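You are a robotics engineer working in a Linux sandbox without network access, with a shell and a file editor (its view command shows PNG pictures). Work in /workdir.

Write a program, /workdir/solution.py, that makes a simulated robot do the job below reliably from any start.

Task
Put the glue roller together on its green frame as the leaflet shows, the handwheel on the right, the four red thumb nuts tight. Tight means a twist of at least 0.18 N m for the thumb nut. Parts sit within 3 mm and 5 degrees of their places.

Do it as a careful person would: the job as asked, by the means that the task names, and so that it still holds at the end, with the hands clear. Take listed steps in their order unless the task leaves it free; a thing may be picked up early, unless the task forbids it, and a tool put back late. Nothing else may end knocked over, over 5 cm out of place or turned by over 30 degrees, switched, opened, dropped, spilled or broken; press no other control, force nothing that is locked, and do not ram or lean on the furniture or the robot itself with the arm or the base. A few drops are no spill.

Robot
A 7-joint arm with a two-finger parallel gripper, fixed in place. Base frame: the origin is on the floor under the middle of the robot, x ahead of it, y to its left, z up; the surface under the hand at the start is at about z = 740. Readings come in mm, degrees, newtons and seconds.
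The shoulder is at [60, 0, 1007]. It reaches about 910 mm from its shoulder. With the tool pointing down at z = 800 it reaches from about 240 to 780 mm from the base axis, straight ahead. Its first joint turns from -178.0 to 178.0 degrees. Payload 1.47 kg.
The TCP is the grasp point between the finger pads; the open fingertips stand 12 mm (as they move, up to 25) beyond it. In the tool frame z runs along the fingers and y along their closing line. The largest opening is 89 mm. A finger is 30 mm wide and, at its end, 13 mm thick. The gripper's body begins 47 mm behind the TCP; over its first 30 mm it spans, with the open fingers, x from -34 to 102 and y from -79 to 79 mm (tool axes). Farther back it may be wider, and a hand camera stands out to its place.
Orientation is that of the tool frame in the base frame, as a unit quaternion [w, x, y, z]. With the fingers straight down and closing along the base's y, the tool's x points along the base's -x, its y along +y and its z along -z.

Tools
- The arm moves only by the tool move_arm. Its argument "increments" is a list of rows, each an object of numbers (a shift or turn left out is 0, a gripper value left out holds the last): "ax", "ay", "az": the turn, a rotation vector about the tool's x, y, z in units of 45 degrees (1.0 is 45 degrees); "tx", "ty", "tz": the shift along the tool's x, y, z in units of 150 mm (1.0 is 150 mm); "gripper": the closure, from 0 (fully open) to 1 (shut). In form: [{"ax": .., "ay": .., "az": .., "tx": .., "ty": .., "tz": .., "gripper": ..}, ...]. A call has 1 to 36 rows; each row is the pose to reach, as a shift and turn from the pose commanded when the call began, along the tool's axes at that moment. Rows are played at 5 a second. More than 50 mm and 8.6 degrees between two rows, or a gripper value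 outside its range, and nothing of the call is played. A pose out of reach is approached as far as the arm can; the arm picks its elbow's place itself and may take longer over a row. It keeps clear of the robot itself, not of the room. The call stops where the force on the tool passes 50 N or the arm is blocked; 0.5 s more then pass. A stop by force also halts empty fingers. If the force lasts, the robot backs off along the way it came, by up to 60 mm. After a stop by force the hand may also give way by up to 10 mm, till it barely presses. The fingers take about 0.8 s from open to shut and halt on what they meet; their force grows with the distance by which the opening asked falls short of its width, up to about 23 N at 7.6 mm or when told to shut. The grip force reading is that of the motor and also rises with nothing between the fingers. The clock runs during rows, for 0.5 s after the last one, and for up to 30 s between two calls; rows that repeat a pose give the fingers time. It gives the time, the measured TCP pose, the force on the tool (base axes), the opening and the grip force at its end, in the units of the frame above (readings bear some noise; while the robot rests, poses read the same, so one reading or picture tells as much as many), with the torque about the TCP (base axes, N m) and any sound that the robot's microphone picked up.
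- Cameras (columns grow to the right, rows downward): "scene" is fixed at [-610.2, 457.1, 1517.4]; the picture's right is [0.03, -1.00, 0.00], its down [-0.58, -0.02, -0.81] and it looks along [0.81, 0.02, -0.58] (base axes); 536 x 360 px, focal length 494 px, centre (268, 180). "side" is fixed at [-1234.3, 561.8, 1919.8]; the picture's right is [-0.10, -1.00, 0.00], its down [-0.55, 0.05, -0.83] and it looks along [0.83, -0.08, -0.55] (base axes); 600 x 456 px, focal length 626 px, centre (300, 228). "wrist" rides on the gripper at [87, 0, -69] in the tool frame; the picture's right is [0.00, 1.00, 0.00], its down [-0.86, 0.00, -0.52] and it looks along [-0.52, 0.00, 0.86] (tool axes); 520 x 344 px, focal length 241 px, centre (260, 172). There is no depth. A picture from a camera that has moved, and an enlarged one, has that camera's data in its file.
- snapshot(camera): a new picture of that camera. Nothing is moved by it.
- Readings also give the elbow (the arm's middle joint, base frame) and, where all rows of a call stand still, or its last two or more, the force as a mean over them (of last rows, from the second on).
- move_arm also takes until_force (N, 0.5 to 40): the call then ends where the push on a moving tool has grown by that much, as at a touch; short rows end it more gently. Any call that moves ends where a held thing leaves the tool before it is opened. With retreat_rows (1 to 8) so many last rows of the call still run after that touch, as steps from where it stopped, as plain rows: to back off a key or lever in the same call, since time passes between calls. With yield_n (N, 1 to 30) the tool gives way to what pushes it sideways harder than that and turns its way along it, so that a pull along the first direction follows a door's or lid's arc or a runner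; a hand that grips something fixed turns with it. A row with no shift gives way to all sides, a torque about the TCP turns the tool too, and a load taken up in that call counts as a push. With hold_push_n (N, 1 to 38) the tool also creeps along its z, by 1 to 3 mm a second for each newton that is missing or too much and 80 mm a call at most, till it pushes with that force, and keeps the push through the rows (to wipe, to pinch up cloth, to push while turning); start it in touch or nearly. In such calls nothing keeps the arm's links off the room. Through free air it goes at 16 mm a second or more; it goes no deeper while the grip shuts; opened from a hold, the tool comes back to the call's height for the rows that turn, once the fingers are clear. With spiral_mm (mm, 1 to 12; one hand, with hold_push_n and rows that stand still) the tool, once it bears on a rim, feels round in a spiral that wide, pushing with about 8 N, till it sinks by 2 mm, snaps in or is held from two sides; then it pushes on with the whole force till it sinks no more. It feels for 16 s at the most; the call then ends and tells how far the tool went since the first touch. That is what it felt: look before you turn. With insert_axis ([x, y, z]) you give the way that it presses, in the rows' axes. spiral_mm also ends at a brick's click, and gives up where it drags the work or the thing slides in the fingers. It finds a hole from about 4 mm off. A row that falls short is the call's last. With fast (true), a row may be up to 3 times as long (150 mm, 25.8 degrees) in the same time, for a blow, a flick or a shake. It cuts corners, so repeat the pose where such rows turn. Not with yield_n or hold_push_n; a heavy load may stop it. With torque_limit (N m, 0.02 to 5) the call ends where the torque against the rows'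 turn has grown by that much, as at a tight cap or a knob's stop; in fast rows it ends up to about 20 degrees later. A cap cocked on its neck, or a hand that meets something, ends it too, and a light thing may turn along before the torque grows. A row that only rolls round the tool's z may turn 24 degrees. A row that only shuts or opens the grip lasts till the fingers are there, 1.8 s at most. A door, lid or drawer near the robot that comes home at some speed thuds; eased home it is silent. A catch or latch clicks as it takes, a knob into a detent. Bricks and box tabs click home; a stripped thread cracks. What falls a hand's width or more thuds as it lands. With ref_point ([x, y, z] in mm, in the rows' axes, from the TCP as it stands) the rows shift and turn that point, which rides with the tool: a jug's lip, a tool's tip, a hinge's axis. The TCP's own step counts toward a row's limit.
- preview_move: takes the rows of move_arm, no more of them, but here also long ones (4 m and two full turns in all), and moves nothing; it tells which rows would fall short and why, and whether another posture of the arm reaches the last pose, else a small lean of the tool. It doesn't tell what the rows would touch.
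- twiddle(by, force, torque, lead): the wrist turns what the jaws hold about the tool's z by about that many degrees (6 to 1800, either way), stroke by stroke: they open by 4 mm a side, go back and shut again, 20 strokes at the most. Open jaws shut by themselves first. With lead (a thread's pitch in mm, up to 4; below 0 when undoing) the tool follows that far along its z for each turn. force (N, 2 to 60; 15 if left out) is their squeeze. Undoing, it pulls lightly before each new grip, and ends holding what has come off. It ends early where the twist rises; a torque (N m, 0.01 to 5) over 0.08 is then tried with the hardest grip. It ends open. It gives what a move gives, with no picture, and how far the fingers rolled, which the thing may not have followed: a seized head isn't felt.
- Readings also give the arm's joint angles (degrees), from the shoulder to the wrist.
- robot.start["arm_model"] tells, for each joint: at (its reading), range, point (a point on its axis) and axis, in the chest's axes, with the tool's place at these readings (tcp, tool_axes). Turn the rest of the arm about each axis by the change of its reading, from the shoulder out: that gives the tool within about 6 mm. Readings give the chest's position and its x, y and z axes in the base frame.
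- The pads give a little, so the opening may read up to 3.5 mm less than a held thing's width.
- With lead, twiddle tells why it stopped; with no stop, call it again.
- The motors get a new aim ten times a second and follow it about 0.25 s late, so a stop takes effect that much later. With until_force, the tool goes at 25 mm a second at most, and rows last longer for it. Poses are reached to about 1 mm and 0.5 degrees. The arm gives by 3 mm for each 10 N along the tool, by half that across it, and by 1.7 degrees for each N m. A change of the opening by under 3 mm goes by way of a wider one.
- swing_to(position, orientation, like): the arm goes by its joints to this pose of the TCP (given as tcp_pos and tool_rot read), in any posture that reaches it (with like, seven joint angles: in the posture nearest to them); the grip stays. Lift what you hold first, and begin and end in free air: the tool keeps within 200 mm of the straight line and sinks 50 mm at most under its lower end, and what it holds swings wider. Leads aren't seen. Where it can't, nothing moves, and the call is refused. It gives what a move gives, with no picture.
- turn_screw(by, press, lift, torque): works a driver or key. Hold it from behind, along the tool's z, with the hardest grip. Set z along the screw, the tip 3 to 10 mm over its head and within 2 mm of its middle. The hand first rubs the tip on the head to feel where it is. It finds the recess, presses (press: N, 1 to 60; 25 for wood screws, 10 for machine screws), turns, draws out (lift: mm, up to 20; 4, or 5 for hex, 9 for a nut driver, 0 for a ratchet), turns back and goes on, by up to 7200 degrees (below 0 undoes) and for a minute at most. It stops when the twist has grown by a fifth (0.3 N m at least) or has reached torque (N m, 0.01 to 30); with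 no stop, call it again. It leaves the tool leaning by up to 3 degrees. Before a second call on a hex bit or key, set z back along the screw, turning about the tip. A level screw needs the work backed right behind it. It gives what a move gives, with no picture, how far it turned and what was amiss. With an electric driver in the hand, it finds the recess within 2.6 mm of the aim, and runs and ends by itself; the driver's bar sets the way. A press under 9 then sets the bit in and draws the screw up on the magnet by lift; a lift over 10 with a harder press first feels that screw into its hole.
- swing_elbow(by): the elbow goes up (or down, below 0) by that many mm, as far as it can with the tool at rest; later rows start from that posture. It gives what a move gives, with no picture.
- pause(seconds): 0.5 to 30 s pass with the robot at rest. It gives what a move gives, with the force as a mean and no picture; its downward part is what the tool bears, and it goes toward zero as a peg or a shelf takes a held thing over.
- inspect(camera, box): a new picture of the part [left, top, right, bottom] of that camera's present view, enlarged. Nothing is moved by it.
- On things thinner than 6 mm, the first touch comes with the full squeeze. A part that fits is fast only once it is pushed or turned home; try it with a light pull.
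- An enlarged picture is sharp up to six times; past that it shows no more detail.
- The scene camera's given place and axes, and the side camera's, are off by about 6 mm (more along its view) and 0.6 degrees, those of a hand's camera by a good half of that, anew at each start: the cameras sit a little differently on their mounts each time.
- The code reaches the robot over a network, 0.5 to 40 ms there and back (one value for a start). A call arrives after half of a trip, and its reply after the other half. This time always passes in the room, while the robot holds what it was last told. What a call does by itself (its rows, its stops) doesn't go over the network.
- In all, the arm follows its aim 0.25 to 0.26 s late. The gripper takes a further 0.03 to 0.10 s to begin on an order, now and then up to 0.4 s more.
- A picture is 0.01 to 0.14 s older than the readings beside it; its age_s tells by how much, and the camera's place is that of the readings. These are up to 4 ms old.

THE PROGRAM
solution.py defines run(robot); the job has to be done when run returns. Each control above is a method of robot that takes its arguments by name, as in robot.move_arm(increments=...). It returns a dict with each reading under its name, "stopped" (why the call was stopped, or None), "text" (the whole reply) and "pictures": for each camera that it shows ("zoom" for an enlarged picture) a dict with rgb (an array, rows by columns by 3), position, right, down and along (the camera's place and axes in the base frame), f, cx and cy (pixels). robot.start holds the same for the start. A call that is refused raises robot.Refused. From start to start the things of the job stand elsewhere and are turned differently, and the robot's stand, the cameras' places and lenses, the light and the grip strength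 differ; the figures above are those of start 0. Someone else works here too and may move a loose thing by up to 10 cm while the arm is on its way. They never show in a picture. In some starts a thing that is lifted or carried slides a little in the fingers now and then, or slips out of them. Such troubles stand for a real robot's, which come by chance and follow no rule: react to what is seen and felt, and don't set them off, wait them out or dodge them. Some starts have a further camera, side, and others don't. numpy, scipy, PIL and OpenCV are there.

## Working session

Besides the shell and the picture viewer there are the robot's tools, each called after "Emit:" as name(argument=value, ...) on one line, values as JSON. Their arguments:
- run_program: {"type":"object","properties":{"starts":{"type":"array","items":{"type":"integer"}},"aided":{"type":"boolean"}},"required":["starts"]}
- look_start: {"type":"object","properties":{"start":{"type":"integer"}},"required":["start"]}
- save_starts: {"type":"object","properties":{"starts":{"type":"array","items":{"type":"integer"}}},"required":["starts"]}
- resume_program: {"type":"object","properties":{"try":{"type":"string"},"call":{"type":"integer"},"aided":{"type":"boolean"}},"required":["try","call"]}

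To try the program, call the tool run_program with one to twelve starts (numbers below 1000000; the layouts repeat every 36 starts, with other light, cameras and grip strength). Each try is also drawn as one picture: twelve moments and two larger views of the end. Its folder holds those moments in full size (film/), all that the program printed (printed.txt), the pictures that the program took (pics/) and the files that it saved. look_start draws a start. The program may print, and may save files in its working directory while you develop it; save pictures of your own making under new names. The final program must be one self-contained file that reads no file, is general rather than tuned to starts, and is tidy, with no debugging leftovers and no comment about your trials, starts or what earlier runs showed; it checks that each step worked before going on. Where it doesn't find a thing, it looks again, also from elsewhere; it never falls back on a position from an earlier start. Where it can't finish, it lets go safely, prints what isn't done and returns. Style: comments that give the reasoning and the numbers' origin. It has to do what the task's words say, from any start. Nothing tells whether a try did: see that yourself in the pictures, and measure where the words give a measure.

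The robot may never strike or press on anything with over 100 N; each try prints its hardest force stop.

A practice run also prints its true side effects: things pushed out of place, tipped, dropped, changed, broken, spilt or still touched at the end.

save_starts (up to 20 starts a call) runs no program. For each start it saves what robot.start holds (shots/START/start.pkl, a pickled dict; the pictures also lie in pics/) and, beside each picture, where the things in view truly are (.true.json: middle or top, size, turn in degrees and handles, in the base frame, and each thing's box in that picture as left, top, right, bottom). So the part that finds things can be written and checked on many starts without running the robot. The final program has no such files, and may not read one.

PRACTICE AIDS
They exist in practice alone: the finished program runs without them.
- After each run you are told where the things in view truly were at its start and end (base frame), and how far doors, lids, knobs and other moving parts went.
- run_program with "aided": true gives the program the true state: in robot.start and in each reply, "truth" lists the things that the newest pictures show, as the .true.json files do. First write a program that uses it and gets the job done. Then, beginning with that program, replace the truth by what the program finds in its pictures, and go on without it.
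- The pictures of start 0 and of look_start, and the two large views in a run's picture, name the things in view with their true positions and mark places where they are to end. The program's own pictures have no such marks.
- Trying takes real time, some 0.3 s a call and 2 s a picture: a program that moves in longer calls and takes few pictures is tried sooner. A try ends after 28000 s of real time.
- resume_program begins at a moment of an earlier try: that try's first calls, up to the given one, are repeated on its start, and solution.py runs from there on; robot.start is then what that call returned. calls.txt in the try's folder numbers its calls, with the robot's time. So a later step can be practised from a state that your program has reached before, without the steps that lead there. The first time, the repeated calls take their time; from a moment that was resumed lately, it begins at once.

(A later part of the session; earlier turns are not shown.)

```bash
cd /workdir; cat src/30_vision.py src/40_arm.py
```

```text
# ---------------------------------------------------------------- pictures

BENCH_RGB = np.array([100., 124., 157.])  # the bench's blue when grey things look grey
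DIRECTIONS = 8                            # of edges, over half a turn


def ramp(x, zero, one):
    return np.clip((x - zero) / (one - zero), 0, 1)


def colour_share(rgb, colour):
    """0 to 1: how well balanced colours fit a paint. Ratios of the channels
    hold in shade and glare; brightness only parts black from metal."""
    r, g, b = np.moveaxis(np.log(rgb + 6), -1, 0)
    warm, yellow, light = r - g, g - b, rgb.mean(-1)
    grey = ramp(warm + yellow, -.3, -.2) * ramp(warm + yellow, .42, .3) * ramp(warm - yellow, -.2, -.12)
    return {
        "bench": lambda: (ramp(warm + yellow, -.2, -.3) * ramp(warm + yellow, -.9, -.75)
                          * ramp(yellow, -.08, -.14) * ramp(light, 25, 40)),
        "green": lambda: ramp(warm, -.06, -.12) * ramp(yellow, -.14, -.07),
        "red": lambda: ramp(warm - yellow, .3, .5),
        "orange": lambda: ramp(warm, .25, .4) * ramp(yellow, .2, .35),
        "brass": lambda: ramp(yellow, .25, .45) * ramp(yellow - 1.6 * warm, 0, .15),
        "wood": lambda: ramp(yellow, .15, .25) * ramp(warm, .08, .15) * ramp(warm, .6, .5),
        "metal": lambda: grey * ramp(light, 45, 70),
        "steel": lambda: grey * ramp(light, 20, 40),
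        "black": lambda: np.maximum(grey * ramp(light, 125, 95), ramp(light, 70, 58) * ramp(yellow, .25, .1)),
    }[colour]()


class View:
    """One picture, with the camera's pose and colours balanced on the bench."""

    def __init__(self, picture, mount=np.eye(4), fingers=None, balance=None):
        u, _, vt = np.linalg.svd(np.c_[picture["right"], picture["down"], picture["along"]])
        self.given = pose(picture["position"])
        self.given[:3, :3] = u @ vt
        self.T = self.given @ mount
        self.f = picture["f"]
        self.centre = np.array([picture["cx"], picture["cy"]]) - .5
        self.fingers = [fingers] if fingers else []
        rgb = picture["rgb"].astype(np.float32)
        self.size = np.array(rgb.shape[1::-1])
        self.balance = self._balance(rgb, balance)
        self.rgb = (rgb * self.balance).astype(np.float32)
        self.maps = {}

    @staticmethod
    def _balance(rgb, known):
        pixels = rgb[::3, ::3].reshape(-1, 3)
        r, g, b = pixels.T
        blue = pixels[(b > 1.15 * r) & (b > 1.06 * g) & (b < 1.9 * r) & (g > 1.03 * r) & (b > 50)]
        if len(blue) < .04 * len(pixels):
            return np.ones(3) if known is None else known
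        return BENCH_RGB / np.median(blue, axis=0)

    @property
    def eye(self):
        return self.T[:3, 3]

    def project(self, points):
        q = (points - self.eye) @ self.T[:3, :3]
        return q[..., :2] / np.maximum(q[..., 2:], 1) * self.f + self.centre

    def on_level(self, uv, z):
        """Where the rays through these pixels meet the height z."""
        uv = (np.asarray(uv, float) - self.centre) / self.f
        rays = np.concatenate([uv, np.ones_like(uv[..., :1])], -1) @ self.T[:3, :3].T
        return self.eye + rays * (z - self.eye[2]) / np.minimum(rays[..., 2:], -.2)

    def pixel(self, point):
        """The size of a pixel at that point, in mm."""
        return (point - self.eye) @ self.T[:3, 2] / self.f

    def shows(self, points, others=()):
        uv = self.project(points)
        clear = ((uv > 3) & (uv < self.size - 4)).all(1)
        for shape, T in self.fingers + list(others):
            if clear.any() and self._may_hide(shape, T, points[clear]):
                back = inv(T)
                clear[clear] = ~shape.hides(place(back, self.eye), place(back, points[clear]))
        return clear

    def _may_hide(self, shape, T, points):
        a, b = self.project(place(T, shape.corners)), self.project(points)
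        return (a.min(0) < b.max(0)).all() and (b.min(0) < a.max(0)).all()

    def sample(self, uv):
        uv = np.asarray(uv, np.float32)
        return cv2.remap(self.rgb, uv[..., 0], uv[..., 1], cv2.INTER_LINEAR, borderMode=cv2.BORDER_REPLICATE)

    def match_edges(self, shape, T, reach, others, most=450):
        """For the shape's visible edge points: the point, the edge's normal in
        the picture, the offset along it to the likeliest edge, its contrast,
        and the point's number in the shape if its edge is sure to show (on the
        outline, or round a face that is turned up), else -1."""
        eye = place(inv(T), self.eye)
        i = shape.edges_seen(eye, most)
        points = place(T, shape.points[i])
        uv = self.project(points)
        tangent = self.project(points + shape.tangents[i] @ T[:3, :3].T) - uv
        length = norm(tangent, axis=1)
        keep = self.shows(points, others) & (length * self.pixel(T[:3, 3]) > .25)  # not seen end on
        if keep.sum() < 8:
            return None
        i, points, uv, tangent = i[keep], points[keep], uv[keep], tangent[keep] / length[keep, None]
        normal = tangent[:, ::-1] * [1, -1]
        steps = np.arange(-int(2 * reach) - 5, int(2 * reach) + 6) / 2
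        line = uv[:, None] + steps[:, None] * normal[:, None]
        profile = sum(self.sample(line + k * tangent[:, None]) for k in (-1.5, 0, 1.5)) / 3
        slope = 2 * norm(gaussian_filter1d(profile, 1.4, axis=1, order=1, mode="nearest"), axis=2)
        left, mid, right, steps = slope[:, :-2], slope[:, 1:-1], slope[:, 2:], steps[1:-1]
        peak = (mid >= left) & (mid > right) & (np.abs(steps) <= reach)
        best = np.arange(len(uv)), np.argmax(peak * mid / (mid + 8) * np.exp(-(steps / reach) ** 2), axis=1)
        a, b, c = left[best], mid[best], right[best]
        offset = steps[best[1]] + np.clip((a - c) / np.minimum(a - 2 * b + c, -1e-6), -1, 1) / 4
        f1, f2 = [(n[i] * (eye - shape.points[i])).sum(1) > 0 for n in (shape.n1, shape.n2)]
        upper = np.maximum(shape.n1[i] @ T[2, :3], shape.n2[i] @ T[2, :3]) > .7
        return points, normal, offset, b * peak[best], np.where((f1 != f2) | upper & ~shape.groove[i], i, -1)

    def silhouettes(self, bodies):
        mask = np.zeros(self.size[::-1], np.uint8)
        for shape, T in bodies:
            for solid in shape.solids:
                cv2.fillConvexPoly(mask, cv2.convexHull(self.project(place(T, solid.corners)).astype(np.int32)), 1)
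        return mask

    def level_map(self, z, cell):
        """The picture laid flat on the height z: the first cell's place, each
        cell's pixel, its colour, whether it shows, and edge strength by direction."""
        if (z, cell) not in self.maps:
            corners = self.on_level(np.array([[0, 0], [0, 1], [1, 0], [1, 1]]) * self.size, z)[:, :2]
            low = np.maximum(corners.min(0), self.eye[:2] - 600)
            high = np.minimum(corners.max(0), self.eye[:2] + 600)
            x, y = np.meshgrid(*[np.arange(a, b, cell) for a, b in zip(low, high)])
            uv = self.project(np.dstack([x, y, np.full_like(x, z)])).astype(np.float32)
            valid = cv2.remap(1 - self.silhouettes(self.fingers), uv, None, cv2.INTER_NEAREST) > 0
            rgb = cv2.GaussianBlur(self.sample(uv), (0, 0), .7)
            gx, gy = [cv2.Sobel(rgb, -1, *d, scale=1 / 8) for d in ((1, 0), (0, 1))]
            across = [np.sqrt((gx * np.float32(c) + gy * np.float32(s)) ** 2 @ np.ones(3, np.float32))
                      for c, s in ring((0, 0), 1, 2 * DIRECTIONS)[:DIRECTIONS]]
            edges = []
            for k in range(DIRECTIONS):  # an edge changes across its direction, not along it
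                e = np.maximum(across[k - DIRECTIONS // 2] - 1.5 * across[k], 0) * valid
                edges.append(cv2.GaussianBlur(e / (e + 5), (0, 0), .8).astype(np.float16))
            self.maps[z, cell] = low, uv, rgb, valid, np.array(edges)
        return self.maps[z, cell]


# ---------------------------------------------------------------- fitting models

# How far a pose may be from its first guess: mm along and degrees about x, y, z.
STANDING = (20, 20, .05, .05, .05, 20)
TUMBLED = (20, 20, 15, 12, 12, 20)


def fit(shape, T, views, reaches, spread=STANDING, others=(), axes=np.eye(3), mount=None):
    """Moves a shape until its edges lie on those in the pictures, searching
    less far (mm) each round. With a mount, the camera's seat on the hand is
    fitted too and returned as well."""
    spread = np.r_[spread, [] if mount is None else [3, 3, 3, .4, .4, .4]]
    scale = np.resize([1, 1, 1, *[np.pi / 180] * 3], len(spread))
    total = np.zeros(len(spread))
    for reach in reaches:
        middle = place(T, shape.middle)
        slopes, misses, weights, widths = [], [], [], []
        for view in views:
            pixels = np.clip(reach / max(view.pixel(middle), .01), 2, 30)
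            found = view.match_edges(shape, T, pixels, others)
            if found is None:
                continue
            points, normal, offset, contrast, _ = found
            q = (points - view.eye) @ view.T[:3, :3]
            g = np.c_[normal, -(normal * q[:, :2]).sum(1) / q[:, 2]] * view.f / q[:, 2:]
            h = g @ view.T[:3, :3].T
            slope = np.c_[h @ axes, np.cross(points - middle, h) @ axes, -g, -np.cross(q, g)]
            slopes.append(slope[:, :len(spread)] * scale)
            misses.append(offset)
            # Neighbouring points err alike: a picture counts as about 100 good ones.
            weights.append(contrast / (contrast + 6) * (contrast > 1) * min(1, 100 / len(q)))
            widths.append(np.full(len(q), pixels / 3))
        if not slopes:
            break
        J, miss, weight, width = map(np.concatenate, (slopes, misses, weights, widths))
        step = np.zeros(len(spread))
        for _ in range(6):
            w = weight / (1 + ((miss - J @ step) / width) ** 2) ** 2 / np.maximum(width, 1)
            step = np.linalg.solve(J.T @ (J * w[:, None]) + np.diag(spread ** -2.),
                                   J.T @ (w * miss) - total / spread ** 2)
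        total += step
        T = pose(middle + axes @ step[:3], axes @ step[3:6]) @ pose(-middle) @ T
        if mount is not None:
            mount = mount @ pose(step[6:9], step[9:])
            for view in views:
                view.T = view.given @ mount
    return T if mount is None else (T, mount)


def agreement(kind, T, views, others=()):
    """0 to 1: the share of a thing's outline found in the pictures, times the
    share of its surface that has its colour. None if too little of it shows."""
    shape, edges, ways, paint, shown = kind.shape, [], [], [], 0
    skin = shape.skin[::len(shape.skin) // 400 + 1]
    for view in views:
        facing = place(T, skin[~shape.hides(place(inv(T), view.eye), skin)])
        clear = view.shows(facing, others)
        slack = max(1., .003 * view.f)  # pixels: the camera's aim is known to about 0.17 degrees
        found = view.match_edges(shape, T, 2.5 * slack, others) if clear.sum() > 8 else None
        if found is None:
            continue
        _, _, offset, contrast, i = found
        edges += list((ramp(np.abs(offset), 1.5 * slack, .6 * slack) * ramp(contrast, 1, 3))[i >= 0])
        ways += list(np.abs(shape.tangents[i[i >= 0]]).argmax(1))
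        # Colour is read well inside the outline, where faces seen edge on don't count.
        inner = cv2.erode(view.silhouettes([(shape, T)]), np.ones((int(2 * slack) | 1,) * 2))
        col, row = view.project(facing[clear]).round().astype(int).T
        paint += list(colour_share(view.rgb[row, col], kind.colour)[inner[row, col] > 0])
        shown = max(shown, clear.mean())
    if shown < .2 or not edges or not paint:
        return None
    # A bar's short ends count for more than their length, or it could slide along
    # itself. Bright paints are dark on their shaded sides, but black is dark all over.
    outline = np.average(edges, weights=np.bincount(ways)[ways] ** -.6)
    return outline * ramp(np.mean(paint), *((.4, .8) if kind.colour == "black" else (.1, .55)))


def guesses(kind, rest, view, level, allowed, known, most=4):
    """Likely poses of a thing that lies as `rest` does (its turn and height
    above the bench), at any allowed place and heading in one picture from
    above. `known` masks the pixels of things already found."""
    shape = kind.shape
    above = place(inv(rest), (0, 1, 5000))
    points = place(rest, shape.points)
    radius = norm(points[:, :2], axis=1).max()
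    cell = 1. if radius < 55 else 2.
    low, uv, rgb, valid, edges = view.level_map(level, cell)
    known = cv2.remap(known, uv, None, cv2.INTER_NEAREST) > 0
    # Parts lie on the wooden rests, so what they cover may well be wood.
    paint = np.where(known, np.float32(.5 * (kind.colour == "wood")), colour_share(rgb, kind.colour)) * valid

    i = shape.edges_seen(above, 10000)
    upward = np.maximum(shape.n1[i] @ rest[2, :3], shape.n2[i] @ rest[2, :3]) > .3
    tangent = shape.tangents[i] @ rest[:3, :3].T
    keep = np.flatnonzero((upward | shape.round[i]) & (np.abs(tangent[:, 2]) < .7))
    keep = keep[np.linspace(0, len(keep) - 1, 70).astype(int)]
    rim, rim_angle = points[i][keep], np.degrees(np.arctan2(tangent[keep, 1], tangent[keep, 0]))
    top = shape.skin[~shape.hides(above, shape.skin)]
    top = place(rest, top[np.linspace(0, len(top) - 1, 24).astype(int)]) * [.85, .85, 1]

    # Only places that have the thing's colour about them are tried.
    height = np.median(top[:, 2])
    eye_height = view.eye[2] - level
    row, col = 2 * np.argwhere(cv2.blur(paint, (11, 11))[::2, ::2] > .4).T
    spots = (low + np.c_[col, row] * cell - view.eye[:2]) * (1 - height / eye_height)
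    spots = spots[allowed(spots + view.eye[:2])].astype(np.float32)

    def cells(spots, model):
        flat = (spots[:, None] + model[:, :2]) * (eye_height / (eye_height - model[:, 2:])) + view.eye[:2]
        col, row = np.moveaxis(np.round((flat - low) / cell).astype(int), -1, 0)
        return np.clip(row, 0, len(paint) - 1), np.clip(col, 0, paint.shape[1] - 1)

    found = []
    period = kind.period if abs(rest[2, 2]) > .9 else 360
    for heading in np.linspace(0, period, int(np.radians(period) * radius / (2.5 * cell)) + 1, endpoint=False):
        turn = spin(2, heading)
        share = paint[cells(spots, place(turn, top))].mean(1)
        near = np.flatnonzero(share > .4)
        direction = np.round((rim_angle + heading) * DIRECTIONS / 180).astype(int) % DIRECTIONS
        score = edges[(direction, *cells(spots[near], place(turn, rim)))].mean(1, dtype=np.float32)
        score *= ramp(share[near], 0, .7)
        found += [(score[k], heading, spots[near[k]] + view.eye[:2]) for k in np.argsort(-score)[:30]]
    best = []
    for score, heading, spot in sorted(found, key=lambda f: -f[0]):
        if score < .12 or len(best) == most:
            break
        if all(norm(spot - T[:2, 3]) > 15 for _, T in best):
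            best.append((score, pose((*spot, level), (0, 0, heading)) @ rest))
    return best


# ---------------------------------------------------------------- the arm

DOWN = pose(turn=(0, 180, 0))  # tool pointing down, its camera looking along +x
TWIST_LIMIT = 150              # of the last joint's 175; the rest is for the elbow's own choice
ELBOW_ROOM = 160               # behind the shoulder: the robot's stand is that wide, a wall may be next


def heading_and_lean(T):
    """Splits a tool pose into a turn about the vertical and a lean after it."""
    q = Rotation.from_matrix((T @ DOWN)[:3, :3]).as_quat()
    heading = np.degrees(2 * np.arctan2(q[2], q[3]))
    return heading, turn_of(spin(2, -heading) @ T @ DOWN)


def tool_pose(position, heading, lean=(0, 0, 0)):
    return pose(position, (0, 0, heading)) @ pose(turn=lean) @ DOWN


class Arm:
    """Moves the tool along straight lines and keeps track of its aim."""

    def __init__(self, robot):
        self.robot = robot
        self.closure = 0.0
        self.read(robot.start)
        self.aim, self.moves = self.at.copy(), 1
        model = robot.start["arm_model"]
        joints, tcp = np.array(model["point"]), np.array(model["tcp"])
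        along = np.array(model["tool_axes"])[2]
        self.shoulder = joints[1] + robot.start["chest position"]
        self.span = norm(joints[3] - joints[1]) + norm(joints[5] - joints[3])
        self.hand_length = (tcp - joints[5]) @ along
        self.wrist_offset = norm(np.cross(tcp - joints[5], along))

    def read(self, reply):
        self.reply = reply
        w, x, y, z = reply["tool_rot"]
        self.at = pose(reply["tcp_pos"], Rotation.from_quat([x, y, z, w]).as_rotvec(degrees=True))
        self.gap = reply["finger_gap"]
        self.force = np.array(reply.get("mean force", reply["contact_force"]))
        return reply

    def posture(self, T):
        """At a tool pose, or at each of many, with the elbow on top: how far
        the arm is stretched (1 is straight), the last joint's angle, and how
        far the elbow stands out behind the shoulder."""
        def dot(a, b):
            return (a * b).sum(-1, keepdims=True)

        def across(v, axis):
            v = v - dot(v, axis) * axis / dot(axis, axis)
            return v / np.sqrt(dot(v, v) + 1e-12)

        x, y, z, tcp = np.moveaxis(T[..., :3, :], -1, 0)
        arm = tcp - self.hand_length * z - self.shoulder
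        out = across(arm, z)
        # The wrist's offset lies in the plane of forearm and tool axis, and
        # the forearm depends on it in turn: a few rounds settle both.
        for _ in range(4):
            wrist = arm - self.wrist_offset * out
            stretch = np.sqrt(dot(wrist, wrist)) / self.span
            elbow = .46 * wrist + across(UP, wrist) * self.span / 2 * np.sqrt(np.maximum(1 - stretch ** 2, 0))
            out = across(wrist - elbow, z)
        twist = -np.degrees(np.arctan2(dot(out, y), dot(out, x)))
        return stretch[..., 0], twist[..., 0], -dot(elbow, across(wrist, UP))[..., 0]

    def reaches(self, T):
        stretch, twist, behind = self.posture(T)
        return (.3 < stretch) & (stretch < .985) & (np.abs(twist) < TWIST_LIMIT) & (behind < ELBOW_ROOM)

    def play(self, path, **options):
        """One move_arm call through these poses; returns why it stopped, if it did."""
        rows = []
        for T in path:
            step = inv(self.aim) @ T
            values = [*step[:3, 3] / 150, *turn_of(step) / 45, self.closure]
            rows.append(dict(zip(("tx", "ty", "tz", "ax", "ay", "az", "gripper"), map(float, values))))
        length = norm(path[-1][:3, 3] - self.aim[:3, 3])
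        stopped = self.read(self.robot.move_arm(increments=rows, **options))["stopped"]
        miss = inv(path[-1]) @ self.at
        if stopped or norm(miss[:3, 3]) > 6 or norm(turn_of(miss)) > 2:
            self.lose_aim()
        elif length > 1 and norm(self.force) < 4:
            # Each move lands about half a millimetre from its aim, at random:
            # a running mean of the misses tells where the aim really is. After
            # a long move, along axes known to 0.2 degrees, the reading tells more.
            self.moves += 1
            share = max(1 / self.moves, .15)
            self.aim = path[-1] @ pose(miss[:3, 3] * np.clip(length / 400, share, 1), turn_of(miss) * share)
        else:
            self.aim = path[-1]
        return stopped

    def lose_aim(self):
        self.aim, self.moves = self.at.copy(), 1

    def line(self, goal, stride, swing):
        """Poses from the aim to the goal, turning the way the last joint allows."""
        start = self.aim
        (h0, lean0), (h1, lean1) = heading_and_lean(start), heading_and_lean(goal)
        twist = self.reply["joint angles"][6] + wrap(
            bearing(goal[:3, 3] - self.shoulder) - bearing(start[:3, 3] - self.shoulder))
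        turn = wrap(h1 - h0)
        if abs(twist - turn) > 170:
            turn = min(turn - 360, turn, turn + 360, key=lambda t: abs(twist - t))
        shift = goal[:3, 3] - start[:3, 3]
        n = int(max(norm(shift) / stride, (abs(turn) + norm(lean1 - lean0)) / swing)) + 1
        return [tool_pose(start[:3, 3] + shift * s, h0 + turn * s, lean0 + (lean1 - lean0) * s)
                for s in np.arange(1, n + 1) / n]

    def move(self, goal, stride=40, swing=8, **options):
        """Goes to the goal in a line; returns why it stopped short, if it did."""
        for _ in range(30):
            path = self.line(goal, stride, swing)
            # Under half a turn to a call keeps each row's rotation vector unambiguous.
            most = 20 if stride > 5 else 33
            stopped = self.play(path[:most] + [path[:most][-1]] * 3, **options)
            if stopped or len(path) <= most:
                return stopped
        return "no headway"

    def go(self, goal, **options):
        """A move through free air, which has to arrive."""
        for _ in range(3):
            stopped = self.move(goal, **options)
            if stopped:
                raise Trouble(f"the arm was stopped: {stopped}")
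            if norm(self.at[:3, 3] - goal[:3, 3]) < 3 and norm(turn_of(inv(goal) @ self.at)) < 1.5:
                return
            self.lose_aim()
        raise Trouble("the arm fell short of a pose")

    def elbow_aside(self):
        wrist = self.at[:3, 3] - self.hand_length * self.at[:3, 2] - self.shoulder
        return abs(np.cross(UP, wrist) @ (self.reply["elbow"] - self.shoulder)) / norm(wrist[:2])

    def raise_elbow(self):
        """Left to itself the elbow drifts to the side, toward the room."""
        if self.elbow_aside() > 70:
            self.read(self.robot.swing_elbow(by=100))
            self.lose_aim()

    def fingers(self, gap):
        self.closure = float(np.clip(1 - gap / OPENING, 0, 1))
        self.play([self.aim] * 5)

    def twiddle(self, **options):
        stopped = self.read(self.robot.twiddle(**options))["stopped"]
        self.lose_aim()
        return stopped
```

```bash
cd /workdir; cat src/50_world.py src/60_hand.py
```

```text
# ---------------------------------------------------------------- room to move

CRUISE = 200  # height of the lowest point on the way across: 30 over the studs
BENCH_GRID = np.stack(np.meshgrid(np.arange(-900., 900, 4), np.arange(-400., 500, 4), 0), -1)[:, :, 0]


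class Thing:
    def __init__(self, kind, T):
        self.kind, self.T = kind, T
        self.examined = False  # measured from close by since it last moved
        self.aside = False     # put down in a free place
        self.home = False      # seen on its seat
        self.failed = []       # grips that did not work on it

    @property
    def body(self):
        return self.kind.shape, self.T

    @property
    def middle(self):
        return place(self.T, self.kind.shape.middle)

    @property
    def skin(self):
        return place(self.T, self.kind.shape.skin)


def crossing(boxes, points, way):
    """How far along `way` the boxes can be shifted and still hold one of the
    points; 0 if they meet none from where they are on."""
    way = np.where(np.abs(way) < 1e-4, 1e-4, way)
    q = np.ascontiguousarray((points / way).T, np.float32)
    ends = np.sort(boxes / way[:, None], axis=2).astype(np.float32)
    enter = reduce(np.maximum, [q[k] - ends[:, k, 1:] for k in range(3)])
    leave = reduce(np.minimum, [q[k] - ends[:, k, :1] for k in range(3)])
    return leave[enter < leave].max(initial=0)


class Space:
    """Obstacles: points on things, the bench top, and walls (normal, offset)."""
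    CORNERS = np.array(list(itertools.product((0, 1), repeat=3)))

    def __init__(self, points, level, walls):
        self.points, self.level, self.walls = np.asfortranarray(points), level, walls

    def near(self, spot, radius=300):
        return Space(self.points[norm(self.points[:, :2] - spot[:2], axis=1) < radius], self.level, self.walls)

    def lift_needed(self, boxes, T, margin):
        """How far the boxes, posed at T, must be raised to be free there and above."""
        corners = place(T, boxes[:, [0, 1, 2], self.CORNERS].reshape(-1, 3))
        if any((corners @ normal).max() > offset - 2 * margin for normal, offset in self.walls):
            return np.inf
        low, high = corners.min(0), corners.max(0)
        x, y, z = self.points.T
        reach = 2 * margin
        under = (x > low[0] - reach) & (x < high[0] + reach) & (y > low[1] - reach) & (y < high[1] + reach)
        points = (self.points[under & (z > low[2] - reach)] - T[:3, 3]) @ T[:3, :3]
        return max(self.level + 1 - low[2], crossing(boxes + [-margin, margin], points, T[2, :3]))

    def free(self, boxes, T, margin):
        return self.lift_needed(boxes, T, margin) <= 0


class World:
    """Where everything is believed to be."""

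    def __init__(self, frame):
        self.frame = frame
        self.things = []
        self.clutter = np.zeros((0, 3))  # points on whatever else stands on the bench
        self.walls = []
        self.top = None                  # the bench top's x and y ranges, in the frame's axes
        self.leaflet = np.full(BENCH_GRID.shape[1], 1e4)  # the y of its foot at each x of the grid

    @property
    def level(self):
        return self.frame.T[2, 3]

    def bodies(self, *but):
        return [t.body for t in [self.frame] + self.things if t not in but]

    def loose(self, *but):
        return [t for t in self.things if t.kind.handles and not t.home and t not in but]

    def lacks(self, kind):
        return kind.count - sum(t.kind is kind for t in self.things)

    def on_top(self, spots, inset=0):
        """Which of these places (x, y) lie on the bench top and not behind the leaflet's foot."""
        local = (spots[:, :2] - self.frame.T[:2, 3]) @ self.frame.T[:2, :2]
        before = local[:, 1] < np.interp(local[:, 0], BENCH_GRID[0, :, 0], self.leaflet) - inset
        return before & ((local > self.top[:, 0] + inset) & (local < self.top[:, 1] - inset)).all(1)

    def clashes(self, new):
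        """Whether a supposed thing would take much the same room as a known one."""
        def within(a, b):
            shape, points = b.kind.shape, place(inv(b.T), a.skin)
            if not b.kind.handles:
                return (shape.distance(points) < -1).mean()
            return ((points > shape.low - 1) & (points < shape.high + 1)).all(1).mean() * bool(a.kind.handles)

        return any(max(within(new, t), within(t, new)) > .2 for t in [self.frame] + self.things
                   if norm(t.middle - new.middle) < t.kind.radius + new.kind.radius + 60)

    def space(self, *but):
        points = [t.skin for t in [self.frame] + self.things if t not in but]
        return Space(np.vstack(points + [self.clutter]), self.level, self.walls)

    def over(self, kind, T, *but):
        """Loose things that reach over a thing lying at T, or into its place."""
        back, found = inv(T), []
        for other in self.loose(*but):
            if norm((other.middle - T[:3, 3])[:2]) < kind.radius + other.kind.radius + 40:
                points = place(back, other.skin - 2 * UP)  # less 2 mm for what merely touches
                if kind.shape.hides(place(back, T[:3, 3] - 1e4 * UP), points).sum() > 2:
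                    found.append(other)
        return found


# ---------------------------------------------------------------- grips

class Grip:
    """The tool's pose in a thing's axes, the width held, and what speaks against it."""

    def __init__(self, T, width, cost):
        self.T, self.width, self.cost = T, width, cost


@lru_cache(None)
def grips(kind):
    """All ways to lay the pads on the kind's handles. A good one has much of
    the pad on the face, with the thing's weight hanging right under it."""
    found = []
    for handle, width, half, (low, high) in kind.handles:
        face = np.array([(u, 0, z) for u in np.linspace(-half, half, 2 * int(half) + 1)
                         for z in np.linspace(low, high, int(high - low) + 1)])
        face, tip = place(handle, face), tip_depth(width)
        for flip, tilt in itertools.product((0, 180), range(0, 360, 10)):
            R = handle @ spin(2, flip) @ spin(1, tilt) @ DOWN
            local, centre = place(inv(R), face), place(inv(R), kind.centre)
            x, z = local[:, 0], local[:, 2]
            shifts = [s for s in range(-70, 71, 5 if half < 20 else 7) if x.min() - 9 < centre[0] + s < x.max() + 9]
            for shift, bite in itertools.product(shifts, (3.5, 4.8, 7, 10, 14, 19, 26)):
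                under = np.abs(x - centre[0] - shift) <= 15
                depth = z[under].min() + bite
                touch = under & (z <= depth - .5)
                if touch.sum() < 12 or depth > z[under].max() + 15:
                    continue
                area = touch.sum() * (bite if low == high else 1)
                lever = norm([x[touch].mean() - centre[0], shift / 2, centre[1]])
                cost = 60 / np.sqrt(area) + 12 / bite + lever / (4 + np.hypot(x[touch].std(), z[touch].std()))
                found.append(Grip(R @ pose((centre[0] + shift, 0, depth - tip)), width, cost))
    return found, np.array([g.T for g in found]), np.array([g.cost for g in found])


def posture_costs(arm, tools):
    """Upright suits the arm best; past 62 degrees the wrist would meet the bench."""
    lean = np.degrees(np.arccos(np.clip(-tools[:, 2, 2], -1, 1)))
    fine = lean < 62
    fine[fine] = arm.reaches(tools[fine]) & arm.reaches(raised(tools[fine], LIFT_OFF))
    return np.where(fine, lean / 15, np.inf)


class Plan:
    """Take a thing by this grip with the fingers `play` wider a side, and
    bring it to the goal."""

    def __init__(self, thing, grip, play, goal, cost):
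        self.thing, self.grip, self.play, self.goal, self.cost = thing, grip, play, goal, cost


RELEASE_PLAY = 3.5  # the pads give by up to 1.75 a side; as much again frees the thing
LIFT_OFF = 85       # straight up by this much clears a standing spacer


def plan_move(arm, thing, goals, space, step=None):
    """The best grip that has room at the thing and at one of the goals, or None."""
    kind, fall = thing.kind, step.fall if step else 0
    options, tools, costs = grips(kind)
    costs = costs + posture_costs(arm, thing.T @ tools)
    for T in thing.failed:
        costs += 8 * ((norm(tools[:, :3, 3] - T[:3, 3], axis=1) < 15) & (np.abs(tools[:, :3, 1] @ T[:3, 1]) > .8))
    if step:  # held by one wall, a thing droops too much to be fitted
        costs[np.abs((tools[:, :3, 1] * tools[:, :3, 3]).sum(1)) > 20] = np.inf
    if step and kind is NUT:  # the tool's z has to be the thread's axis
        costs[(tools[:, 2, 2] > -.999) | (norm(tools[:, :2, 3], axis=1) > .1)] = np.inf
    costs = np.array([costs + posture_costs(arm, goal @ tools) for goal in goals])
    here, there = space.near(thing.T[:3, 3]), [space.near(goal[:3, 3]) for goal in goals]

    @lru_cache(None)
    def room_to_take(i):
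        grip, T = options[i], thing.T @ options[i].T
        slant = int(abs(T[2, 1]) * 8)  # fingers that close at a slant still rise straight up
        room = None, np.inf
        for play, margin, cost in ((2, 1, 9), (3.5, 2, 3), (5, 3.5, 1), (8, 6, 0)):
            if not here.free(hand_boxes(grip.width, play + slant), T, margin) or crossing(
                    hand_boxes(grip.width + 2 * play) + [-1, 1], place(inv(grip.T), kind.shape.skin), -UP):
                break
            room = play + slant, cost
        return room

    best, least = None, np.inf
    for k in np.argsort(costs, axis=None):
        g, i = divmod(k, len(options))
        if costs[g, i] >= least:
            break
        play, cost = room_to_take(i)
        if costs[g, i] + cost < least:
            grip = options[i]
            short = there[g].lift_needed(hand_boxes(grip.width, RELEASE_PLAY), goals[g] @ grip.T, 1.5)
            cost += costs[g, i] + (short > 0) + short / 4
            if short <= fall and cost < least:
                best, least = Plan(thing, grip, play, goals[g], cost), cost
    return best


def free_places(arm, world, thing, sideways=False):
    """For each of the best places to put a thing down, the poses it may have there:
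    on bare bench, with room round it and within easy reach. A roller needs a cradle."""
    kind = thing.kind
    if REST_UNDER.get(kind) is CRADLE:
        cradles = [raised(t.T, kind.rests[0]) for t in world.things if t.kind is CRADLE]
        return [[T, T @ spin(2, 180)] for T in cradles if not world.over(kind, T)]
    spots = place(world.frame.T, BENCH_GRID[::4, ::4].reshape(-1, 3))
    spots = spots[world.on_top(spots) & (norm(spots - world.frame.T[:3, 3], axis=1) < 550)]
    postures = ([P for P in kind.postures(True) if abs(P[2, 2]) < .5] if sideways
                else [S for S in kind.symmetries if S[0, 0] > .99])
    turns = [world.frame.T @ spin(2, heading) @ P for P in postures for heading in range(0, 360, 30)]
    obstacles = cKDTree(np.unique(np.round(world.space().points[:, :2] / 4), axis=0) * 4)
    skin, room = kind.shape.skin[::len(kind.shape.skin) // 60 + 1], []
    for T in turns:
        T[:2, 3] -= world.frame.T[:2, 3]
        footprints = (spots[:, None] + place(T, skin)).reshape(-1, 3)[:, :2]
        gaps = [obstacles.query(footprints)[0]] + [offset - 50 - footprints @ n[:2] for n, offset in world.walls]
        room.append((np.min(gaps, axis=0) * world.on_top(footprints, 20)).reshape(len(spots), -1).min(1))
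    room = np.array(room).T
    stretch = arm.posture(np.array([tool_pose(p + LIFT_OFF * UP, 0) for p in spots]))[0]
    merit = np.minimum(room.max(1), 80) - 400 * np.maximum(np.abs(stretch - .65) - .2, 0)
    best = []
    for i in np.argsort(norm(spots - thing.middle, axis=1) / 40 - merit):
        if room[i].max() > 10 and len(best) < 6 and all(norm(spots[i] - spots[k]) > 50 for k in best):
            best.append(i)
    return [[pose((*spots[i, :2], 0)) @ T for T, r in zip(turns, room[i]) if r > max(10, .6 * room[i].max())]
            for i in best]


def plans_aside(arm, world, thing):
    """Moves to a free place that leave the thing upright or, failing that
    for one that lies upside down, on its side."""
    space = world.space(thing)
    for sideways in (False, True)[:1 + (thing.T[2, 2] < -.5)]:
        for goals in free_places(arm, world, thing, sideways):
            if plan := plan_move(arm, thing, goals, space):
                yield plan


def plan_step(arm, world, step):
    """The next move toward a step: its part to the seat if that can be done
    at once, else whatever is in the way, or the part itself, to a free place.
    Returns the plan and whether it ends on the seat."""
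    kind, seat = step.kind, world.frame.T @ pose(step.seat)
    parts = sorted((t for t in world.loose() if t.kind is kind), key=lambda t: (not t.examined, -abs(t.T[2, 2])))
    covers = {t: world.over(kind, t.T, t) + world.over(kind, seat, t) for t in parts}
    bare = [t for t in parts if not covers[t]]

    def to_seat(thing, *without):
        return plan_move(arm, thing, [seat @ S for S in kind.symmetries], world.space(thing, *without), step)

    def gap(other):
        return min(kind.shape.distance(place(inv(T), other.skin)).min() for T in [seat] + [t.T for t in bare])

    for thing in bare:
        if plan := to_seat(thing):
            return plan, True
    for thing in bare:  # a fresh grip in a free place may do
        for plan in plans_aside(arm, world, thing):
            if abs(plan.goal[2, 2]) < .5 or to_seat(Thing(kind, plan.goal), thing):
                return plan, False
    # The hand needs about 130 mm round a thing. First try what alone is in its way.
    near = sorted((t for t in world.loose() if gap(t) < 130 and not t.aside), key=gap)
    culprits = (other for other in near if any(other is not t and to_seat(t, other) for t in bare))
    for thing in itertools.chain(*covers.values(), culprits, near):
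        for plan in plans_aside(arm, world, thing):
            return plan, False
    raise Trouble(f"there is no room to take hold of the {kind.name} and seat it")


# ---------------------------------------------------------------- the leaflet's steps

class Step:
    """One part and its seat in the frame's axes.
    entry: the height of the part's origin at which it first meets a guide
    fall: how far it may slide down its guide by itself, where the hand can't follow"""

    def __init__(self, kind, seat, entry, fall=0):
        self.kind, self.seat, self.fall = kind, np.array(seat, float), fall
        self.rise = entry - seat[2]

    def goal_for(self, thing, world):
        """Of the seat's poses that look alike, the one turned most as the thing is."""
        goals = [world.frame.T @ pose(self.seat) @ S for S in self.kind.symmetries]
        return min(goals, key=lambda goal: norm(turn_of(inv(goal) @ thing.T)))

    def is_over_seat(self, thing, world):
        """Whether a thing is on this seat or in the guides that lead to it."""
        goal = self.goal_for(thing, world)
        x, y, z = (thing.T - goal)[:3, 3]
        return np.hypot(x, y) < 5 and z < self.rise + 12 and norm(turn_of(inv(goal) @ thing.T)) < 25


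def both_sides(kind, z, entry, fall=0):
    return [Step(kind, (85 * a, 0, z), entry, fall) for a in SIDES]


STEPS = (both_sides(BRASS, 29, 144, 44) + [Step(TROUGH, (0, 0, 12), 17)]
         + [Step(STEEL, (0, 0, 49), 54)]
         + [Step(FEED, (0, -80, 66), 72), Step(WIPER, (0, 28.5, 46), 67, 10)]
         + both_sides(SPACER, 49, 144) + [Step(RUBBER, (0, 0, 123), 128)]
         + both_sides(BLACK, 123, 144, 4) + both_sides(BRIDGE, 144.7, 169)
         + [Step(NUT, (85 * a, 33 * b, 153.7), 169) for a, b in ((-1, -1), (-1, 1), (1, -1), (1, 1))])
# ---------------------------------------------------------------- travelling and looking

class Hand:
    """The gripper with its camera: gets about among the things and looks at them."""

    def __init__(self, robot):
        self.robot, self.arm = robot, Arm(robot)
        self.world = None
        self.held, self.hold = None, None  # the thing in the fingers, and its pose in the tool's axes
        self.mount, self.balance = np.eye(4), None

    def boxes(self):
        boxes = hand_boxes(round(self.arm.gap))
        if self.held is None:
            return boxes
        corners = place(self.hold, self.held.kind.shape.corners)
        return np.vstack([boxes, [np.c_[corners.min(0), corners.max(0)]]])

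    def way_out(self, T, space):
        """From T straight up as far as need be or the arm reaches, then in
        toward the robot until there is room to turn at cruising height."""
        arm, boxes = self.arm, self.boxes()
        lowest = place(T, boxes[:, [0, 1, 2], Space.CORNERS].reshape(-1, 3))[:, 2].min()
        rise = max(self.world.level + CRUISE - lowest, 0)
        up = raised(T, max([z for z in np.linspace(0, rise, 20) if arm.reaches(raised(T, z))], default=0))
        aloft = raised(T, rise)
        inward = (arm.shoulder - T[:3, 3]) * [1, 1, 0]
        turning = np.array([spans(125, 125, (lowest - T[2, 3], 300))])
        for _ in range(20):
            if arm.posture(aloft)[0] < .97 and space.free(turning, pose(aloft[:3, 3]), 5):
                break
            aloft = pose(15 * inward / norm(inward)) @ aloft
        return [up, aloft]

    def travel(self, goal):
        """To a pose that is free from above: directly if the way is clear, else over the top."""
        arm, space = self.arm, self.world.space(self.held)
        direct = all(arm.posture(T)[0] < .985 and space.free(self.boxes(), T, 10) for T in arm.line(goal, 15, 8))
        route = [] if direct else self.way_out(arm.aim, space) + self.way_out(goal, space)[::-1]
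        for T in route + [goal]:
            if not np.allclose(T, arm.aim, atol=.02):
                arm.go(T)
                if T[2, 3] > self.world.level + CRUISE:
                    arm.raise_elbow()

    def open_wide(self):
        if self.arm.closure and self.held is None:
            self.arm.fingers(OPENING)

    def shoot(self, points, zoom=None):
        """A picture by the hand's camera, centred on the points and enlarged to hold them."""
        size = np.array([520, 344])
        q = place(inv(self.arm.at @ CAMERA), np.atleast_2d(points))
        uv = np.clip(q[:, :2] / np.maximum(q[:, 2:], 20) * FOCAL + size / 2, 0, size)
        zoom = zoom or np.clip((size / (np.ptp(uv, axis=0) + 30)).min(), 1, 5)
        half = size / 2 / zoom
        at = np.clip((uv.min(0) + uv.max(0)) / 2, half, size - half)
        reply = self.robot.inspect(camera="wrist", box=[float(v) for v in (*at - half, *at + half)])
        fingers = fingers_shape(round(self.arm.gap)), self.arm.at
        view = View(reply["pictures"]["zoom"], self.mount, fingers, self.balance)
        self.balance = view.balance
        return view

    def stations(self, target, elevation, distance, above_centre=12):
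        """Reachable tool poses, all round, whose camera sees the target from
        that elevation; a little above the picture's centre is clear of the fingers."""
        found = []
        for heading in range(0, 360, 15):
            T = tool_pose((0, 0, 0), heading, (0, elevation - above_centre - 58.8, 0))
            camera = T @ CAMERA @ spin(0, above_centre)
            T[:3, 3] = target - camera[:3, 2] * distance - camera[:3, 3]
            if self.arm.reaches(T):
                found.append(T)
        return found

    def look_at(self, points, elevation, but=None, unlike=()):
        """Goes where most of these points show, from another side than the
        views `unlike`, and takes an enlarged picture."""
        world, target = self.world, (points.min(0) + points.max(0)) / 2
        space, others = world.space(self.held), world.bodies(but, self.held)
        sample = points[::len(points) // 30 + 1]
        nearest = 170 + .8 * norm(np.ptp(points, axis=0))

        def merit(T):
            eye = (T @ CAMERA)[:3, 3]
            ray = (eye - target) / norm(eye - target)
            hidden = np.zeros(len(sample), bool)
            for shape, P in others:
                if norm((P[:3, 3] - target)[:2]) < 280:
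                    hidden |= shape.hides(place(inv(P), eye), place(inv(P), sample))
            alike = max([ray @ (v.eye - target) / norm(v.eye - target) for v in unlike], default=0)
            turn = abs(self.arm.posture(T)[1] - self.arm.reply["joint angles"][6])
            return -3 * hidden.mean() - 2 * max(alike - .8, 0) - turn / 900 - norm(eye - target) / 1500

        for lower in (0, 15, 30):
            found = [T for distance in (nearest, nearest + 70, nearest + 160)
                     for T in self.stations(target, elevation - lower, distance)
                     if space.free(hand_boxes(0, OPENING / 2), T, 15)]
            if found:
                self.travel(max(found, key=merit))
                self.open_wide()
                return self.shoot(np.vstack([points + d for d in 12 * np.vstack([np.eye(3), -np.eye(3)])]))
        raise Trouble("the camera can get to no place from which to look")
```

```bash
cd /workdir; cat src/65_survey.py
```

```text
# ---------------------------------------------------------------- finding things

BENCH_LEVEL = 740    # about; the frame's fit gives the true height
SCAN_HEIGHT = 450    # of the camera: the fingertips then pass 40 over the leaflet
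SCAN_STEP = 133      # a third of an enlarged picture, so each place is seen from several sides
LEAFLET_SLOPE, LEAFLET_HEIGHT = 3.3, 295  # it leans back by 17 degrees
GONE, FOUND, GOOD = .25, .55, .8  # agreement with the pictures: true things reach 0.8 to 0.95


def best_of(scored):
    return max(scored, key=lambda pair: pair[0], default=(0, None))


def green_spot(view):
    """The score and place of the greenest patch with bench about it, within reach."""
    rgb = cv2.GaussianBlur(view.rgb, (0, 0), .8)
    spots = view.on_level(np.dstack(np.meshgrid(*map(np.arange, view.size))), BENCH_LEVEL + 50)
    reach = np.abs(norm(spots[..., :2], axis=2) - 620) < 330
    size = 70 * view.f / norm(view.eye - (400, 0, BENCH_LEVEL))
    green = colour_share(rgb, "green") * ramp(rgb.mean(-1), 105, 85) * reach
    score = cv2.GaussianBlur(green, (0, 0), size) * np.minimum(
        cv2.GaussianBlur(colour_share(rgb, "bench"), (0, 0), 2 * size), .3)
    best = np.unravel_index(score.argmax(), score.shape)
    return score[best], spots[best] - 50 * UP


def refine(kind, T, views, others, tilted=False):
    """The pose near T that fits the pictures best, and its agreement with them.
    A middling fit may have caught on a neighbour's edge, so it is tried from beside
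    too. The thing keeps its height and tilt, unless freeing them fits better."""
    shape = kind.shape
    views = [v for v in views if v.shows(place(T, [*shape.corners, shape.middle])).any()]

    def attempt(start, spread):
        reaches = (12, 12, 10, 8, 8, 6) * (spread is TUMBLED) + (6, 4, 3, 2, 1.5, 1, 1)
        P = fit(shape, start, views, reaches, spread, others)
        return (agreement(kind, P, views, others) or 0) - .03 * (spread is TUMBLED), P

    tries = [attempt(T, STANDING)]
    for shift in ((0, 6, 0), (0, -6, 0), (6, 0, 0), (-6, 0, 0)):
        if .4 < best_of(tries)[0] < GOOD:
            tries.append(attempt(T @ pose(shift), STANDING))
    flat = best_of(tries)[1]
    for dz, roll in ((0, 0), (-8, 0), (5, 18), (5, -18)) if tilted else ():
        if best_of(tries)[0] < GOOD or not dz:
            tries.append(attempt(raised(flat, dz) @ spin(0, roll), TUMBLED))
    return best_of(tries)


def candidates(world, kind, views, tumbled):
    """The best fits of a kind to pictures from above, as (agreement, thing)."""
    others, found = world.bodies(), []
    known = [view.silhouettes(others) for view in views]
    for rest in kind.postures(tumbled):
        likely = [g for view, mask in zip(views, known)
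                  for g in guesses(kind, rest, view, world.level, world.on_top, mask)]
        tried = []
        for _, T in sorted(likely, key=lambda g: -g[0]):
            guess = Thing(kind, T)
            good = [t.middle for match, t in found if match > GOOD]
            if len(good) >= world.lacks(kind) or len(tried) >= 2 * world.lacks(kind) + 4:
                break
            # A place gets up to three tries, from the guesses of different pictures.
            if sum(norm(guess.middle - m) < 20 for m in tried + 3 * good) < 3 and not world.clashes(guess):
                tried.append(guess.middle)
                fits = [refine(kind, start, views, others, tumbled or kind is FEED)
                        for start in (T, T @ spin(2, 180))[:1 + (kind is STEEL)]]
                match, P = best_of(fits)
                found.append((match, Thing(kind, P)))
    return found


def search(world, views, tumbled=()):
    """Adds the things that the world lacks and these pictures show; the kinds in
    `tumbled` may lie on any side. Large things go first, so that small ones
    aren't seen in their details."""
    for group in ([RUBBER, STEEL, TROUGH, FEED, WIPER], [BRIDGE, SPACER], [BRASS, BLACK, NUT]):
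        found = [f for kind in group if world.lacks(kind) for f in candidates(world, kind, views, kind in tumbled)]
        for match, thing in sorted(found, key=lambda f: -f[0]):
            thing.match = match
            if match > FOUND and world.lacks(thing.kind) and not world.clashes(thing):
                world.things.append(thing)


def add_rests(world, views):
    """A wooden rest is mostly hidden by its parts, but it must be right under them."""
    for kind, rest in REST_UNDER.items():
        lying = [t.T for t in world.loose() if t.kind is kind and t.T[2, 3] > world.level + kind.rests[0] - 3]
        if lying:
            T = pose((*np.mean(lying, axis=0)[:2, 3], world.level), (0, 0, bearing(lying[0][:, 0])))
            world.things.append(Thing(rest, T))
    match, rest = best_of(candidates(world, FEED_REST, views, False))
    if match > FOUND:
        world.things.append(rest)


class Surveyor(Hand):
    """Builds up the world from pictures and keeps it up to date."""

    def survey(self):
        self.find_frame()
        views = self.scan()
        self.map_leaflet()
        if self.calibrate() < .55:
            raise Trouble("the green frame does not match its pictures")
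        for view in views:
            view.T = view.given @ self.mount
        self.bench[:] = False
        self.map_bench(views)
        self.map_leaflet()
        search(self.world, views)
        add_rests(self.world, views)

    def overhead(self, spot, heading):
        """The pose that has the camera over the spot and looking down, shifted
        in or out as far as the arm needs to be at ease; None if that takes too much."""
        T = tool_pose((0, 0, 0), heading, (0, 28, 0))
        T[:3, 3] = spot + SCAN_HEIGHT * UP - (T @ CAMERA)[:3, 3]
        inward = (self.arm.shoulder - spot) * [1, 1, 0]
        for d in sorted(range(-200, 260, 20), key=abs):
            shifted = pose(inward / norm(inward) * d) @ T
            stretch, _, behind = self.arm.posture(shifted)
            if self.arm.reaches(shifted) and stretch < .96 and behind < ELBOW_ROOM - 40:
                return shifted
        return None

    def find_frame(self):
        arm = self.arm
        arm.go(raised(arm.aim, max(0, BENCH_LEVEL + 360 - arm.aim[2, 3])))
        for _ in range(3):
            cameras = [name for name in self.robot.start["pictures"] if name != "wrist"]
            spots = [green_spot(View(self.robot.snapshot(camera=name)["pictures"][name])) for name in cameras]
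            for score, spot in sorted(spots, key=lambda s: -s[0]):
                station = self.overhead(spot, bearing(arm.shoulder - spot))
                if score < .03 or station is None:
                    continue
                arm.go(station)
                view = self.shoot(spot, 1)
                for _, T in guesses(FRAME, np.eye(4), view, BENCH_LEVEL, lambda p: norm(p - spot[:2], axis=1) < 300,
                                    view.silhouettes([])):
                    match, T = refine(FRAME, T, [view], ())
                    if match > .3:
                        self.world = World(Thing(FRAME, T))
                        self.bench = np.zeros(BENCH_GRID.shape[:2], bool)
                        self.map_bench([view])
                        return
            # The arm itself may hide the frame: draw it in toward its base and look again.
            inward = pose((arm.shoulder - arm.aim[:3, 3]) * [.25, .25, 0]) @ arm.aim
            if arm.reaches(inward):
                arm.go(inward)
        raise Trouble("the green frame is nowhere to be seen")

    def map_bench(self, views):
        """Marks where the bench's blue shows; its extent gives the top's edges."""
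        world = self.world
        cells = place(world.frame.T, BENCH_GRID)
        for view in views:
            uv = view.project(cells)
            self.bench |= ((uv > 0) & (uv < view.size - 1)).all(-1) & (colour_share(view.sample(uv), "bench") > .5)
        solid = cv2.morphologyEx(self.bench.astype(np.uint8), cv2.MORPH_OPEN, np.ones((3, 3)))
        columns, rows = solid.sum(0), solid.sum(1)
        xs, ys = BENCH_GRID[0, columns > columns.max() / 4, 0], BENCH_GRID[rows > rows.max() / 4, 0, 1]
        world.top = np.array([[xs.min(), xs.max()], [ys.min(), ys.max()]])
        # The bench may stand against a wall at its back and ends, 25 mm off.
        F = world.frame.T
        world.walls = [(sign * F[:3, axis], sign * (F[:3, axis] @ F[:3, 3] + world.top[axis, end]) + 22)
                       for axis, end, sign in ((0, 0, -1), (0, 1, 1), (1, 1, 1))]

    def scan(self, around=0, extent=np.inf):
        """Pictures of the bench from above, both ways from that x of the frame's."""
        world, views = self.world, []
        F = world.frame.T
        for way in SIDES:
            for x in itertools.count(around + SCAN_STEP * (way > 0), way * SCAN_STEP):
                (left, right), (near, far) = world.top
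                if abs(x - around) > extent or not left < x + way * 20 < right:
                    break
                x = np.clip(x, left + 120, right - 120)
                station = self.overhead(place(F, (x, .65 * near + .35 * far, 0)), bearing(-F[:3, 1]))
                if station is None:
                    break
                self.travel(station)
                self.open_wide()
                pair = [self.shoot(place(F, (x, near + share * (far - near), 0)), 2.2) for share in (.24, .78)]
                self.map_bench(pair)
                views += pair
        return views

    def map_leaflet(self):
        """The leaflet is what covers a long stretch of the bench's back."""
        xs, ys = BENCH_GRID[0, :, 0], BENCH_GRID[:, 0, 1]
        (left, right), (_, far) = self.world.top
        rows = np.flatnonzero(ys < far - 8)[::-1]
        front = median_filter(ys[rows][self.bench[rows].argmax(0)], 31)
        covered = binary_opening((front < far - 50) & (xs > left) & (xs < right), np.ones(40))
        self.world.leaflet = np.where(covered, front, 1e4)
        self.world.clutter = place(self.world.frame.T, np.reshape(
            [(x, y + z / LEAFLET_SLOPE, z) for x, y in zip(xs[covered], front[covered])
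             for z in [*range(0, LEAFLET_HEIGHT, 6), LEAFLET_HEIGHT]], (-1, 3)))

    def calibrate(self):
        """Fits the frame, and with it the camera's true seat on the hand, to
        views from several sides. Views from near and far tell a shift of the
        camera from a turn. Returns how well the frame agrees with them."""
        frame, views = self.world.frame, []
        toward = bearing(self.arm.shoulder - frame.middle)
        whole, left, right = (0, -15, 70), (-85, 0, 144), (85, 0, 144)
        for shots in ([(whole, 0, 85, 330), (whole, -115, 55, 330), (whole, 0, 58, 330), (whole, 115, 55, 330)],
                      [(right, 115, 60, 190), (left, 115, 60, 190), (left, -70, 60, 190), (right, -70, 60, 190)]):
            for target, side, elevation, distance in shots:
                target = place(frame.T, target)
                options = [T for T in self.stations(target, elevation, distance, 0)
                           if self.world.space().free(self.boxes(), T, 15)]
                if options:
                    self.travel(min(options, key=lambda T: abs(wrap(heading_and_lean(T)[0] - toward - side))))
                    views.append(self.shoot(target, 1.5))
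            frame.T, self.mount = fit(FRAME.shape, frame.T, views, (8, 6, 5, 4, 3, 2, 2, 1.5, 1, 1),
                                      (20, 20, 10, .05, .05, 20), mount=self.mount)
        return agreement(FRAME, frame.T, views) or 0

    def check_around(self, spot, but=None):
        """Looks whether the loose things round a spot are still where they
        were, since someone else works here too, and finds any that are not."""
        world, view = self.world, self.shoot(spot, 1)
        gone = []
        for thing in world.loose(self.held, but):
            others = world.bodies(thing, self.held)
            if norm((thing.middle - spot)[:2]) < 230 and view.shows(thing.skin, others).mean() > .5:
                shape = thing.kind.shape
                seen = fit(shape, thing.T, [view], (3, 2), (2, 2, .1, .1, .1, 2), others)
                match = agreement(thing.kind, seen, [view], others)
                if match is not None and match < GONE:
                    note('gone', thing.kind.name, match); keep(view, [thing.body], 'gone', others)
                    gone.append(thing)
        if gone:
            raise Lost(gone, f"the {gone[0].kind.name} is no longer where it was seen")

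    def examine(self, thing):
        """Measures where a thing lies from close by, from above and at a slant."""
        world, others = self.world, self.world.bodies(thing)
        views = [self.look_at(thing.skin, 85, thing)]
        self.check_around(thing.middle, thing)
        views.append(self.look_at(thing.skin, 58, thing, views))
        match, T = refine(thing.kind, thing.T, views, others, tilted=True)
        note('examined', thing.kind.name, d6(inv(thing.T) @ T), match); keep(views[1], [(thing.kind.shape, T)], 'examine', others)
        if match < FOUND:
            raise Lost([thing], f"the {thing.kind.name} is not where it was seen")
        thing.T = T
        thing.T, thing.examined = raised(T, max(world.level - thing.skin[:, 2].min(), 0)), True
        if thing.kind is FEED:  # small parts may peep out from under it
            search(world, views[:1])

    def find(self, kinds, near):
        """Looks for things of these kinds round a spot, then all over the bench;
        each time first for standing ones, then for ones that have tumbled."""
        world, x = self.world, place(inv(self.world.frame.T), near)[0]
        allowed = {kind: world.lacks(kind) - n for kind, n in Counter(kinds).items()}
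        for extent in (SCAN_STEP + 1, np.inf):
            views = self.scan(x, extent)
            for tumbled in ((), kinds):
                search(world, views, tumbled)
                if all(world.lacks(kind) <= n for kind, n in allowed.items()):
                    return
```

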